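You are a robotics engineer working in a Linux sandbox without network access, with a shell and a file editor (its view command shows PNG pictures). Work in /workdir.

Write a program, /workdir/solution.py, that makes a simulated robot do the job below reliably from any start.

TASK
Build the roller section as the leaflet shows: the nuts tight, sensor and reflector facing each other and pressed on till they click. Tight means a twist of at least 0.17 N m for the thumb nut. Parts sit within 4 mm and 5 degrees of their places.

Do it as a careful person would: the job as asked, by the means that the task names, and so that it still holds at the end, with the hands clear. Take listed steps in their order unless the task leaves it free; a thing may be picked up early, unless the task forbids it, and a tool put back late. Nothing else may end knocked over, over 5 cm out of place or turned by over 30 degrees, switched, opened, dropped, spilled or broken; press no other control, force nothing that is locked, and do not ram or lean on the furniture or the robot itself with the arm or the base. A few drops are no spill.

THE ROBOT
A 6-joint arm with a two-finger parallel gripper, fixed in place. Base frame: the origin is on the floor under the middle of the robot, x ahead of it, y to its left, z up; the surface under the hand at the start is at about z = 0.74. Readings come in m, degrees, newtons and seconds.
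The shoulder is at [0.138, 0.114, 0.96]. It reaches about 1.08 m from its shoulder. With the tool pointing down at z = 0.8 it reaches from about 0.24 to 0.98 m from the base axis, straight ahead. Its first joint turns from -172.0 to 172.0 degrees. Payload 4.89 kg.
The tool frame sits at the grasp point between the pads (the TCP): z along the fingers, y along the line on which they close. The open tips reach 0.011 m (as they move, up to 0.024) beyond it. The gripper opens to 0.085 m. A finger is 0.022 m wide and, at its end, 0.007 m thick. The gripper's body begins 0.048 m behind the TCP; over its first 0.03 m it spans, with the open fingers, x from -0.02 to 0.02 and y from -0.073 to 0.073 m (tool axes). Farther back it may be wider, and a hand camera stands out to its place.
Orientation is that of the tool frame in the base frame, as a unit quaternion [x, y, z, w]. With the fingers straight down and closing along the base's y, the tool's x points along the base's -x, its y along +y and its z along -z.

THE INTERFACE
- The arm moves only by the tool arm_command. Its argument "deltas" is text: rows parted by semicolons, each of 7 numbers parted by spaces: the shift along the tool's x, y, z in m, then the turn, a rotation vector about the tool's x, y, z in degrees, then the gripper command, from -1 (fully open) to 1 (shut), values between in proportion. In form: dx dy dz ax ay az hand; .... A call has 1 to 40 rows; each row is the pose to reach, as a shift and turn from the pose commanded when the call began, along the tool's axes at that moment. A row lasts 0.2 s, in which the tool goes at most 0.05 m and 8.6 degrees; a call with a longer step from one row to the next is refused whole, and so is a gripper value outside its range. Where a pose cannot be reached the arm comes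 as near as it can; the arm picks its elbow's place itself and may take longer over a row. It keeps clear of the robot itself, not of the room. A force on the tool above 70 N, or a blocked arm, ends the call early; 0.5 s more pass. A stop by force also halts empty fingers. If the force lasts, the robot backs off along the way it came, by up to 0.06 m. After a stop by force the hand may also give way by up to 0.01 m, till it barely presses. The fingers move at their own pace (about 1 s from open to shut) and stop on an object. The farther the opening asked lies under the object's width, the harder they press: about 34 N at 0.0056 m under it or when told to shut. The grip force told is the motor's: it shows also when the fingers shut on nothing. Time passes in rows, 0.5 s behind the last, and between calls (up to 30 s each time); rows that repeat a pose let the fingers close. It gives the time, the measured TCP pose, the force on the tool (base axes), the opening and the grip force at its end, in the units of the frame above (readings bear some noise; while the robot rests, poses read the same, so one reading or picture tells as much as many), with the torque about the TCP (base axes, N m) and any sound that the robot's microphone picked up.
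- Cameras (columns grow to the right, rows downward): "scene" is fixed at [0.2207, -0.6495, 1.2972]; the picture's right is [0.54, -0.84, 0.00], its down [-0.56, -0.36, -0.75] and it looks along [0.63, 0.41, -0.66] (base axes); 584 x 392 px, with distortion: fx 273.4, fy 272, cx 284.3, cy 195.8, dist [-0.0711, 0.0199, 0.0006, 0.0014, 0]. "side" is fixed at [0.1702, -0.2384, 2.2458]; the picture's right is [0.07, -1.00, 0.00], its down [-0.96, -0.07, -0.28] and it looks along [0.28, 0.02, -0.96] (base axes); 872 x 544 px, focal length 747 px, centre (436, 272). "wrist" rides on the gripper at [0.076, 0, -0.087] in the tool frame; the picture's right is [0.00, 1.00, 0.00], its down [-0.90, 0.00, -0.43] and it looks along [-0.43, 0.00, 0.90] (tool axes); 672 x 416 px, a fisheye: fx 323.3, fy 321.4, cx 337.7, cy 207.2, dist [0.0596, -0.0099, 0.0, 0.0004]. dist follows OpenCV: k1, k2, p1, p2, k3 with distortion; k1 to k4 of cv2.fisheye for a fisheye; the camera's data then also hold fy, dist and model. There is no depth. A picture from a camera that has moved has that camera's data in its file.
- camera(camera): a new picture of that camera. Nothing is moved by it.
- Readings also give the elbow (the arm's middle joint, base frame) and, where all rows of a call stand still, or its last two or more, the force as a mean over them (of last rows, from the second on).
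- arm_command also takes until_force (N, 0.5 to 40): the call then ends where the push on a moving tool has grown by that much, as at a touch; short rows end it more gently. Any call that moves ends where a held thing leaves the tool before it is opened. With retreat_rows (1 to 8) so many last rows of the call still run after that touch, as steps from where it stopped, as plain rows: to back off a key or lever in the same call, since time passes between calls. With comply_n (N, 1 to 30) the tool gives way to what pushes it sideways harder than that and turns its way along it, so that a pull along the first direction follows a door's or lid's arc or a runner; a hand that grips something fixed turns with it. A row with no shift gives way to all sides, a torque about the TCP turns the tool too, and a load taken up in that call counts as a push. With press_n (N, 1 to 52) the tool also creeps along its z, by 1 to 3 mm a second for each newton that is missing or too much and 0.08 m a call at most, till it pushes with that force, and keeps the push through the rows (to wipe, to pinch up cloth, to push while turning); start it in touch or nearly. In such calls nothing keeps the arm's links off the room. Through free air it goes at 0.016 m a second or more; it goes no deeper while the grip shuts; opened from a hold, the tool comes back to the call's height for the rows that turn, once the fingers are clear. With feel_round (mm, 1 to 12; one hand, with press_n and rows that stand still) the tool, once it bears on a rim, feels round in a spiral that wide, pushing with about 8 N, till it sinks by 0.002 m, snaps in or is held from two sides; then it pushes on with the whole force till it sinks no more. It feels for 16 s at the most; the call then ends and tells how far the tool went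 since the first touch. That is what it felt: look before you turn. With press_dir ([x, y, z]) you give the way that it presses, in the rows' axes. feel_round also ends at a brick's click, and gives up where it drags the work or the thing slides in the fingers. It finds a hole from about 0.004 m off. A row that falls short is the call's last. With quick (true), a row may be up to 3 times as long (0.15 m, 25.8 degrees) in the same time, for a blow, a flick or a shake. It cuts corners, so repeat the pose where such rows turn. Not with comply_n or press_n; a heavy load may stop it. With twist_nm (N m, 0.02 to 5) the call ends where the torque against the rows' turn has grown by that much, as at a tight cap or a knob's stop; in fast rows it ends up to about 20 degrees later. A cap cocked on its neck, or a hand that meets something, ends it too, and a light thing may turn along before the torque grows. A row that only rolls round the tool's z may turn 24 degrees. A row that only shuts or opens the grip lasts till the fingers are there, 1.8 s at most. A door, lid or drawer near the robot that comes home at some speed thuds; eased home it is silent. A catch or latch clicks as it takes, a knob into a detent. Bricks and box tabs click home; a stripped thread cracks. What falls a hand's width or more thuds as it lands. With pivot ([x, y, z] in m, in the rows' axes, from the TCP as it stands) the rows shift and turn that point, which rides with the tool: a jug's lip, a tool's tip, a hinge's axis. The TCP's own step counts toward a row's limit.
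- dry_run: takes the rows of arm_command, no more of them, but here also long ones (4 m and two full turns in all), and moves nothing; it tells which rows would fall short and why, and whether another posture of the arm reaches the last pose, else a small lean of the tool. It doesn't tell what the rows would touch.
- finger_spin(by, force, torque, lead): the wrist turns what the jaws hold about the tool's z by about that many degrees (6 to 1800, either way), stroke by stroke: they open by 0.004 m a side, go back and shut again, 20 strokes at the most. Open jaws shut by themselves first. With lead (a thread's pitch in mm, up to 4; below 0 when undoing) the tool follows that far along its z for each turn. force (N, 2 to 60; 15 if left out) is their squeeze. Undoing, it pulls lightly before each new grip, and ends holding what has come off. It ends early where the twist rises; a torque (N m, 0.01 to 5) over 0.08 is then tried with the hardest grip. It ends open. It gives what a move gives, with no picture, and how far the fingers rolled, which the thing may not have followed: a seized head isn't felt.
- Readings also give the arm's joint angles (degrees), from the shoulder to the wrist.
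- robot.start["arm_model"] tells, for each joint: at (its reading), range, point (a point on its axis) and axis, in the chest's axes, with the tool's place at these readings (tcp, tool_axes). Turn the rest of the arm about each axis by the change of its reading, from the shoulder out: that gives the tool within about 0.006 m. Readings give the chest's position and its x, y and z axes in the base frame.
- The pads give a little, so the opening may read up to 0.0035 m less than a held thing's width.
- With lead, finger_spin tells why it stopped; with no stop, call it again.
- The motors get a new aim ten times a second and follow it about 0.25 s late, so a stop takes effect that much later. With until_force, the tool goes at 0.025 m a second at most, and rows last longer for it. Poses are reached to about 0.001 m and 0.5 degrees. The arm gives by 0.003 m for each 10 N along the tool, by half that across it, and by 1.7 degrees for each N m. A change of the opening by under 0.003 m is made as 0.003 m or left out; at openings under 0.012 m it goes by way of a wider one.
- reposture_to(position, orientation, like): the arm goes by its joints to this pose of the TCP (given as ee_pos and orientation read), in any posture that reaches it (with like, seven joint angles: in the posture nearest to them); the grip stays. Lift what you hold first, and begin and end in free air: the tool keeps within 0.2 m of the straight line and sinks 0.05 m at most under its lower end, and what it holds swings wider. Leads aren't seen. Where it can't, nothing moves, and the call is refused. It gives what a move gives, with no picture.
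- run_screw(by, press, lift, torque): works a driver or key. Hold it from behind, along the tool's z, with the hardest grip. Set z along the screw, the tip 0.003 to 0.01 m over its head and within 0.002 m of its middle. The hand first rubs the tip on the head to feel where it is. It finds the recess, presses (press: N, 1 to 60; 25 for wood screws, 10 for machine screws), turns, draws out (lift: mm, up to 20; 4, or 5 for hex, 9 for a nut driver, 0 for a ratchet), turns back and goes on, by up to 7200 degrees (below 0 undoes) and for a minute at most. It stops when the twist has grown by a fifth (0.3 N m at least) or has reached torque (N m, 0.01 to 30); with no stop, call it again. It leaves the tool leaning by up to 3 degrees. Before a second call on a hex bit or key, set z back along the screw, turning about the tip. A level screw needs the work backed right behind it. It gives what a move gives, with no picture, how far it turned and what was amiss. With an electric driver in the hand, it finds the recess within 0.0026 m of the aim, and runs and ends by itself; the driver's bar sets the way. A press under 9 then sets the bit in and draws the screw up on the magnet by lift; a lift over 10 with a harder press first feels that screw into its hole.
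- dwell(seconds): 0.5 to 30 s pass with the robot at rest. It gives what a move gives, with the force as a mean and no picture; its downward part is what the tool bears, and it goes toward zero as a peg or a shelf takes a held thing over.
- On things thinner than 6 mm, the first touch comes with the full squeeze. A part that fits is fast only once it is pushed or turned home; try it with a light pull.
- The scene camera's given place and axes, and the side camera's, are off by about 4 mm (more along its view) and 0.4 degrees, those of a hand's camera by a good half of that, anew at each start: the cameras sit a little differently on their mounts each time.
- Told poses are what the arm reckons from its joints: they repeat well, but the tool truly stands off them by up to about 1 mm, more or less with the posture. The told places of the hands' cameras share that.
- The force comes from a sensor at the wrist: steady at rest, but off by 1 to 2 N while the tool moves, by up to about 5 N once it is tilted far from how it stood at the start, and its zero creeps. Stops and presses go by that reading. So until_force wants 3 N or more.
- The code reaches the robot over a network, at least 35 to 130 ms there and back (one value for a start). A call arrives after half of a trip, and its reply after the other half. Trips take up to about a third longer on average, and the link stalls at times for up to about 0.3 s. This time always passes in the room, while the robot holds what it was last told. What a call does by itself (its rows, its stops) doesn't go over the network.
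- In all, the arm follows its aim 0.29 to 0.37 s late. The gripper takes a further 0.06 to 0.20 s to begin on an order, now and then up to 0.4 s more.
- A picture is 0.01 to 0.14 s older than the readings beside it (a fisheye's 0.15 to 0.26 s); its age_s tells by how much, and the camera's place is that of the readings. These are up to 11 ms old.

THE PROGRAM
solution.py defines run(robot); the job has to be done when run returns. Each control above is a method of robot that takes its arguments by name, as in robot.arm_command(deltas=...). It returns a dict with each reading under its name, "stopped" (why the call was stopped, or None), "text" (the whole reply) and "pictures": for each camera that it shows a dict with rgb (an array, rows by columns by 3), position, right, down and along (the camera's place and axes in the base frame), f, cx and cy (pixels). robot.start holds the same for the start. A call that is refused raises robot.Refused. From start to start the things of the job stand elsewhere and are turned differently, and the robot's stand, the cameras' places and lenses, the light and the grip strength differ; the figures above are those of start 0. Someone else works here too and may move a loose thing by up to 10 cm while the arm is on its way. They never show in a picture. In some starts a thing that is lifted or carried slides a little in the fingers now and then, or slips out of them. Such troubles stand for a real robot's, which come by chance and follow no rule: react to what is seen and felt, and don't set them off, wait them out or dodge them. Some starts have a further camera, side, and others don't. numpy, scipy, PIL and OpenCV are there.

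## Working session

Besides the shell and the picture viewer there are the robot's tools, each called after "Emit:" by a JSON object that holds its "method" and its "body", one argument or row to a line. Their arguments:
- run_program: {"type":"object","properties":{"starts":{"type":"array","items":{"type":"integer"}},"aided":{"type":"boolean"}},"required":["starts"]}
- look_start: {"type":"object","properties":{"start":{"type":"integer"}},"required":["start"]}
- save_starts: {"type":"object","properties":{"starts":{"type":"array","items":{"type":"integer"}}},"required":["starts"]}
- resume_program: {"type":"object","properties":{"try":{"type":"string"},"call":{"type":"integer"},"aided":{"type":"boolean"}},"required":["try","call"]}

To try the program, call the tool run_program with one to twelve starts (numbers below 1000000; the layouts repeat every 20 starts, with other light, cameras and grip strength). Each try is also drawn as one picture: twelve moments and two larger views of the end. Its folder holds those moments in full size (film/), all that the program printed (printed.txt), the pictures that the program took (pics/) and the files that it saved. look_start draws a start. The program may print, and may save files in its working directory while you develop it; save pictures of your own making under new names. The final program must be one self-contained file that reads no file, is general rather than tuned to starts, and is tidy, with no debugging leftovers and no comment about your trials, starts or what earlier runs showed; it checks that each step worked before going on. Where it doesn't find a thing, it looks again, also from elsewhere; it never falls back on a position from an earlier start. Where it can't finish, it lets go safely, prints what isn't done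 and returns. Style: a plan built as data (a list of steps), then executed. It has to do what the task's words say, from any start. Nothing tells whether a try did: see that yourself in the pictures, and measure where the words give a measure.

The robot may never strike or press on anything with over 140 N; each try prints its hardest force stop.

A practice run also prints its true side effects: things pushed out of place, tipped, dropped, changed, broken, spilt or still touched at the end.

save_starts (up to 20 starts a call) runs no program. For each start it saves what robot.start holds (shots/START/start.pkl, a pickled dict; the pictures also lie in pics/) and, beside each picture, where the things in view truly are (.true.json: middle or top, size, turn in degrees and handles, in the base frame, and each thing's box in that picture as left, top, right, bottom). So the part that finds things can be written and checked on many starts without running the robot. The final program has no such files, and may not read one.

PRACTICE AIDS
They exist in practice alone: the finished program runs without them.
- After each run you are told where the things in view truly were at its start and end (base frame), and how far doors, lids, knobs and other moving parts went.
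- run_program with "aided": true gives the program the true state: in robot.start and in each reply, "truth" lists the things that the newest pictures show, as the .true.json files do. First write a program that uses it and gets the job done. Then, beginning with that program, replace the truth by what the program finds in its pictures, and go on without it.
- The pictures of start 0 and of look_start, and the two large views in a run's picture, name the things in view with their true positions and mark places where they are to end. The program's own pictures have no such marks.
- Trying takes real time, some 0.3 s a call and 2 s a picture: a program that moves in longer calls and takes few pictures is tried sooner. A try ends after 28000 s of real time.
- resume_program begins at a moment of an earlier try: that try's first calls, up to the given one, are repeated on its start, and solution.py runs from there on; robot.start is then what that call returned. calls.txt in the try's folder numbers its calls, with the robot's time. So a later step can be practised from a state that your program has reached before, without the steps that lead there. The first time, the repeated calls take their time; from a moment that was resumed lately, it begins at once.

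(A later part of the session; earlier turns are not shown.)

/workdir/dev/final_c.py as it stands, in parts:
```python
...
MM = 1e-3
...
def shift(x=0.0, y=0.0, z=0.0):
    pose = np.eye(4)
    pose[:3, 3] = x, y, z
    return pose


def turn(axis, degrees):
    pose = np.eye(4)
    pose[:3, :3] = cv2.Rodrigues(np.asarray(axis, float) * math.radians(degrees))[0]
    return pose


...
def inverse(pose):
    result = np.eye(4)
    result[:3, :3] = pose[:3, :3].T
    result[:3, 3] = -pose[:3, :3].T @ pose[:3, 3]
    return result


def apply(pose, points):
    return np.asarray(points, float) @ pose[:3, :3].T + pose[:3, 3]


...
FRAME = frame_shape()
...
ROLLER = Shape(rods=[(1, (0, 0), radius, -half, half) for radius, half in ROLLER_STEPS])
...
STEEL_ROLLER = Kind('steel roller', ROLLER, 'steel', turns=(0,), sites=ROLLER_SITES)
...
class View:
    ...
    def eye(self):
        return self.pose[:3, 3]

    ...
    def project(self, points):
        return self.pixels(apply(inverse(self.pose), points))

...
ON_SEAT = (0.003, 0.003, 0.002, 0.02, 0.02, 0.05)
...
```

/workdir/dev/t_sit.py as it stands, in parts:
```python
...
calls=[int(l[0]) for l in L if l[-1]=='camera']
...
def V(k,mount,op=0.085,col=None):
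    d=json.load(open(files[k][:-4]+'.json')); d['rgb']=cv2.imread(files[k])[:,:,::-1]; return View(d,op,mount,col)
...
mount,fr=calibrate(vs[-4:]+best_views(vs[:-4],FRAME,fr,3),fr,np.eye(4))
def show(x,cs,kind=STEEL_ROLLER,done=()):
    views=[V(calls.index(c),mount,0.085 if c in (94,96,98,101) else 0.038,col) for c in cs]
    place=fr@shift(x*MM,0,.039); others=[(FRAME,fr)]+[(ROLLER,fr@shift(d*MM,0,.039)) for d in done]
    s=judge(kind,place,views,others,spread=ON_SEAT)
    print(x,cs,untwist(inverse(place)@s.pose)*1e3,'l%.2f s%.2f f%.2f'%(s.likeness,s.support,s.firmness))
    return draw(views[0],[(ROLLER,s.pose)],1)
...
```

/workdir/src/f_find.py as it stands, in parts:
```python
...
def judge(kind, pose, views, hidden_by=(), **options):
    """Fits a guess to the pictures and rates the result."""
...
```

View /workdir/v/m.png

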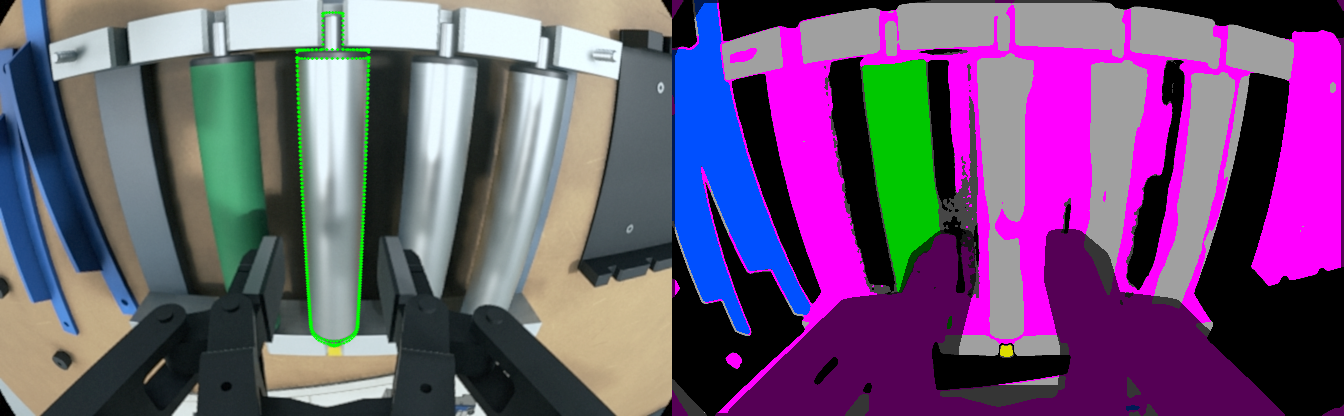

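```bash
cd /workdir/dev; export OMP_NUM_THREADS=1; python3 - <<'E'
s=open('t_sit.py').read()
s=s[:s.index('def show')]+'''
place=fr@shift(0,0,.039); others=[(FRAME,fr)]+[(ROLLER,fr@shift(d*MM,0,.039)) for d in (50,-100,-50)]
ims=[]
for c in [88,94,96,98,101]+[c for c in calls if 109<c<150]:
    v=V(calls.index(c),mount,0.085 if c in (94,96,98,101) else 0.04,col)
    if np.linalg.norm(v.eye[:2]-place[:2,3])>0.16: continue
    o=[]
    for p in (place,place@shift(z=.004)@turn(X,-2),place@shift(z=.002)@turn(X,-1)):
        s=judge(STEEL_ROLLER,p,[v],others,spread=ON_SEAT); ends=apply(inverse(place)@s.pose,np.array([[0,-.093,0],[0,.093,0]]))[:,2]*1e3
        o.append('ends %.1f %.1f s%.2f'%(*ends,s.support))
    print(c,' | '.join(o))
    if c in (88,94,96,98,101):
        u=v.project(apply(place,np.array([[0,-.09,0]])))[0].astype(int); u=np.clip(u,45,(672-45,416-45))
        ims.append(cv2.resize(v.rgb[u[1]-45:u[1]+45,u[0]-45:u[0]+45,::-1],None,fx=3.2,fy=3.2,interpolation=cv2.INTER_CUBIC))
cv2.imwrite('/workdir/v/m.png',np.hstack(ims))
'''
open('t_sit2.py','w').write(s)
E
timeout 280 python3 t_sit2.py; sed -n 82,102p ../runs/041_start107/calls.txt | tr '\n' ';'
```

```text
[3, 5, 7, 9, 11, 13, 15, 17, 19, 21, 23, 28, 32, 37, 39, 43, 47, 52, 54, 58, 62, 67, 69, 78, 82, 88, 94, 96, 98, 101, 103, 109]
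88 ends 7.5 1.1 s0.66 | ends 8.9 0.5 s0.70 | ends 8.0 2.0 s0.70
94 ends 0.4 0.6 s0.50 | ends 4.5 -1.1 s0.51 | ends 2.3 -0.2 s0.52
96 ends 7.2 0.9 s0.49 | ends 11.9 1.1 s0.62 | ends 10.0 1.4 s0.58
98 ends 2.1 1.6 s0.75 | ends 5.2 -0.1 s0.75 | ends 3.6 0.8 s0.75
101 ends 2.3 2.5 s0.76 | ends 6.4 0.8 s0.76 | ends 4.4 1.7 s0.76
113 ends 1.8 1.3 s0.81 | ends 3.1 0.5 s0.80 | ends 2.4 0.9 s0.81
120 ends 1.4 0.6 s0.83 | ends 3.1 -0.3 s0.79 | ends 2.3 0.1 s0.82
130 ends 0.2 0.5 s0.60 | ends 4.2 -1.3 s0.65 | ends 3.0 -0.9 s0.65
136 ends 1.1 -2.1 s0.59 | ends 4.4 -2.3 s0.57 | ends 1.7 -2.2 s0.59
146 ends 1.0 1.9 s0.71 | ends 4.5 1.3 s0.71 | ends 2.7 1.6 s0.71
82 184.8 s camera;83 186.3 s arm_command;84 187.6 s arm_command;85 190.5 s arm_command;86 191.8 s arm_command;87 193.8 s arm_command;88 193.9 s camera;89 194.9 s arm_command;90 197.0 s arm_command;91 198.7 s arm_command;92 200.2 s arm_command;93 203.9 s arm_command;94 203.9 s camera;95 207.6 s arm_command;96 207.7 s camera;97 211.4 s arm_command;98 211.6 s camera;99 213.5 s arm_command;100 214.3 s arm_command;101 214.4 s camera;102 218.3 s arm_command;
```

View /workdir/v/m.png

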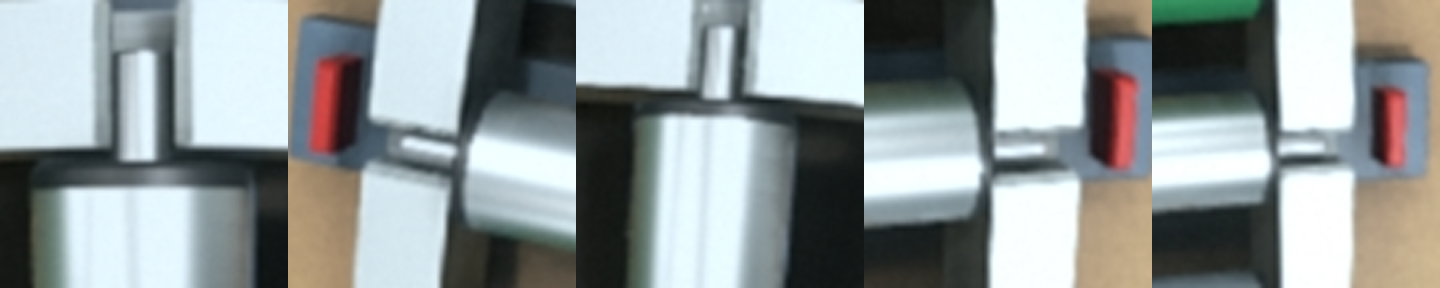

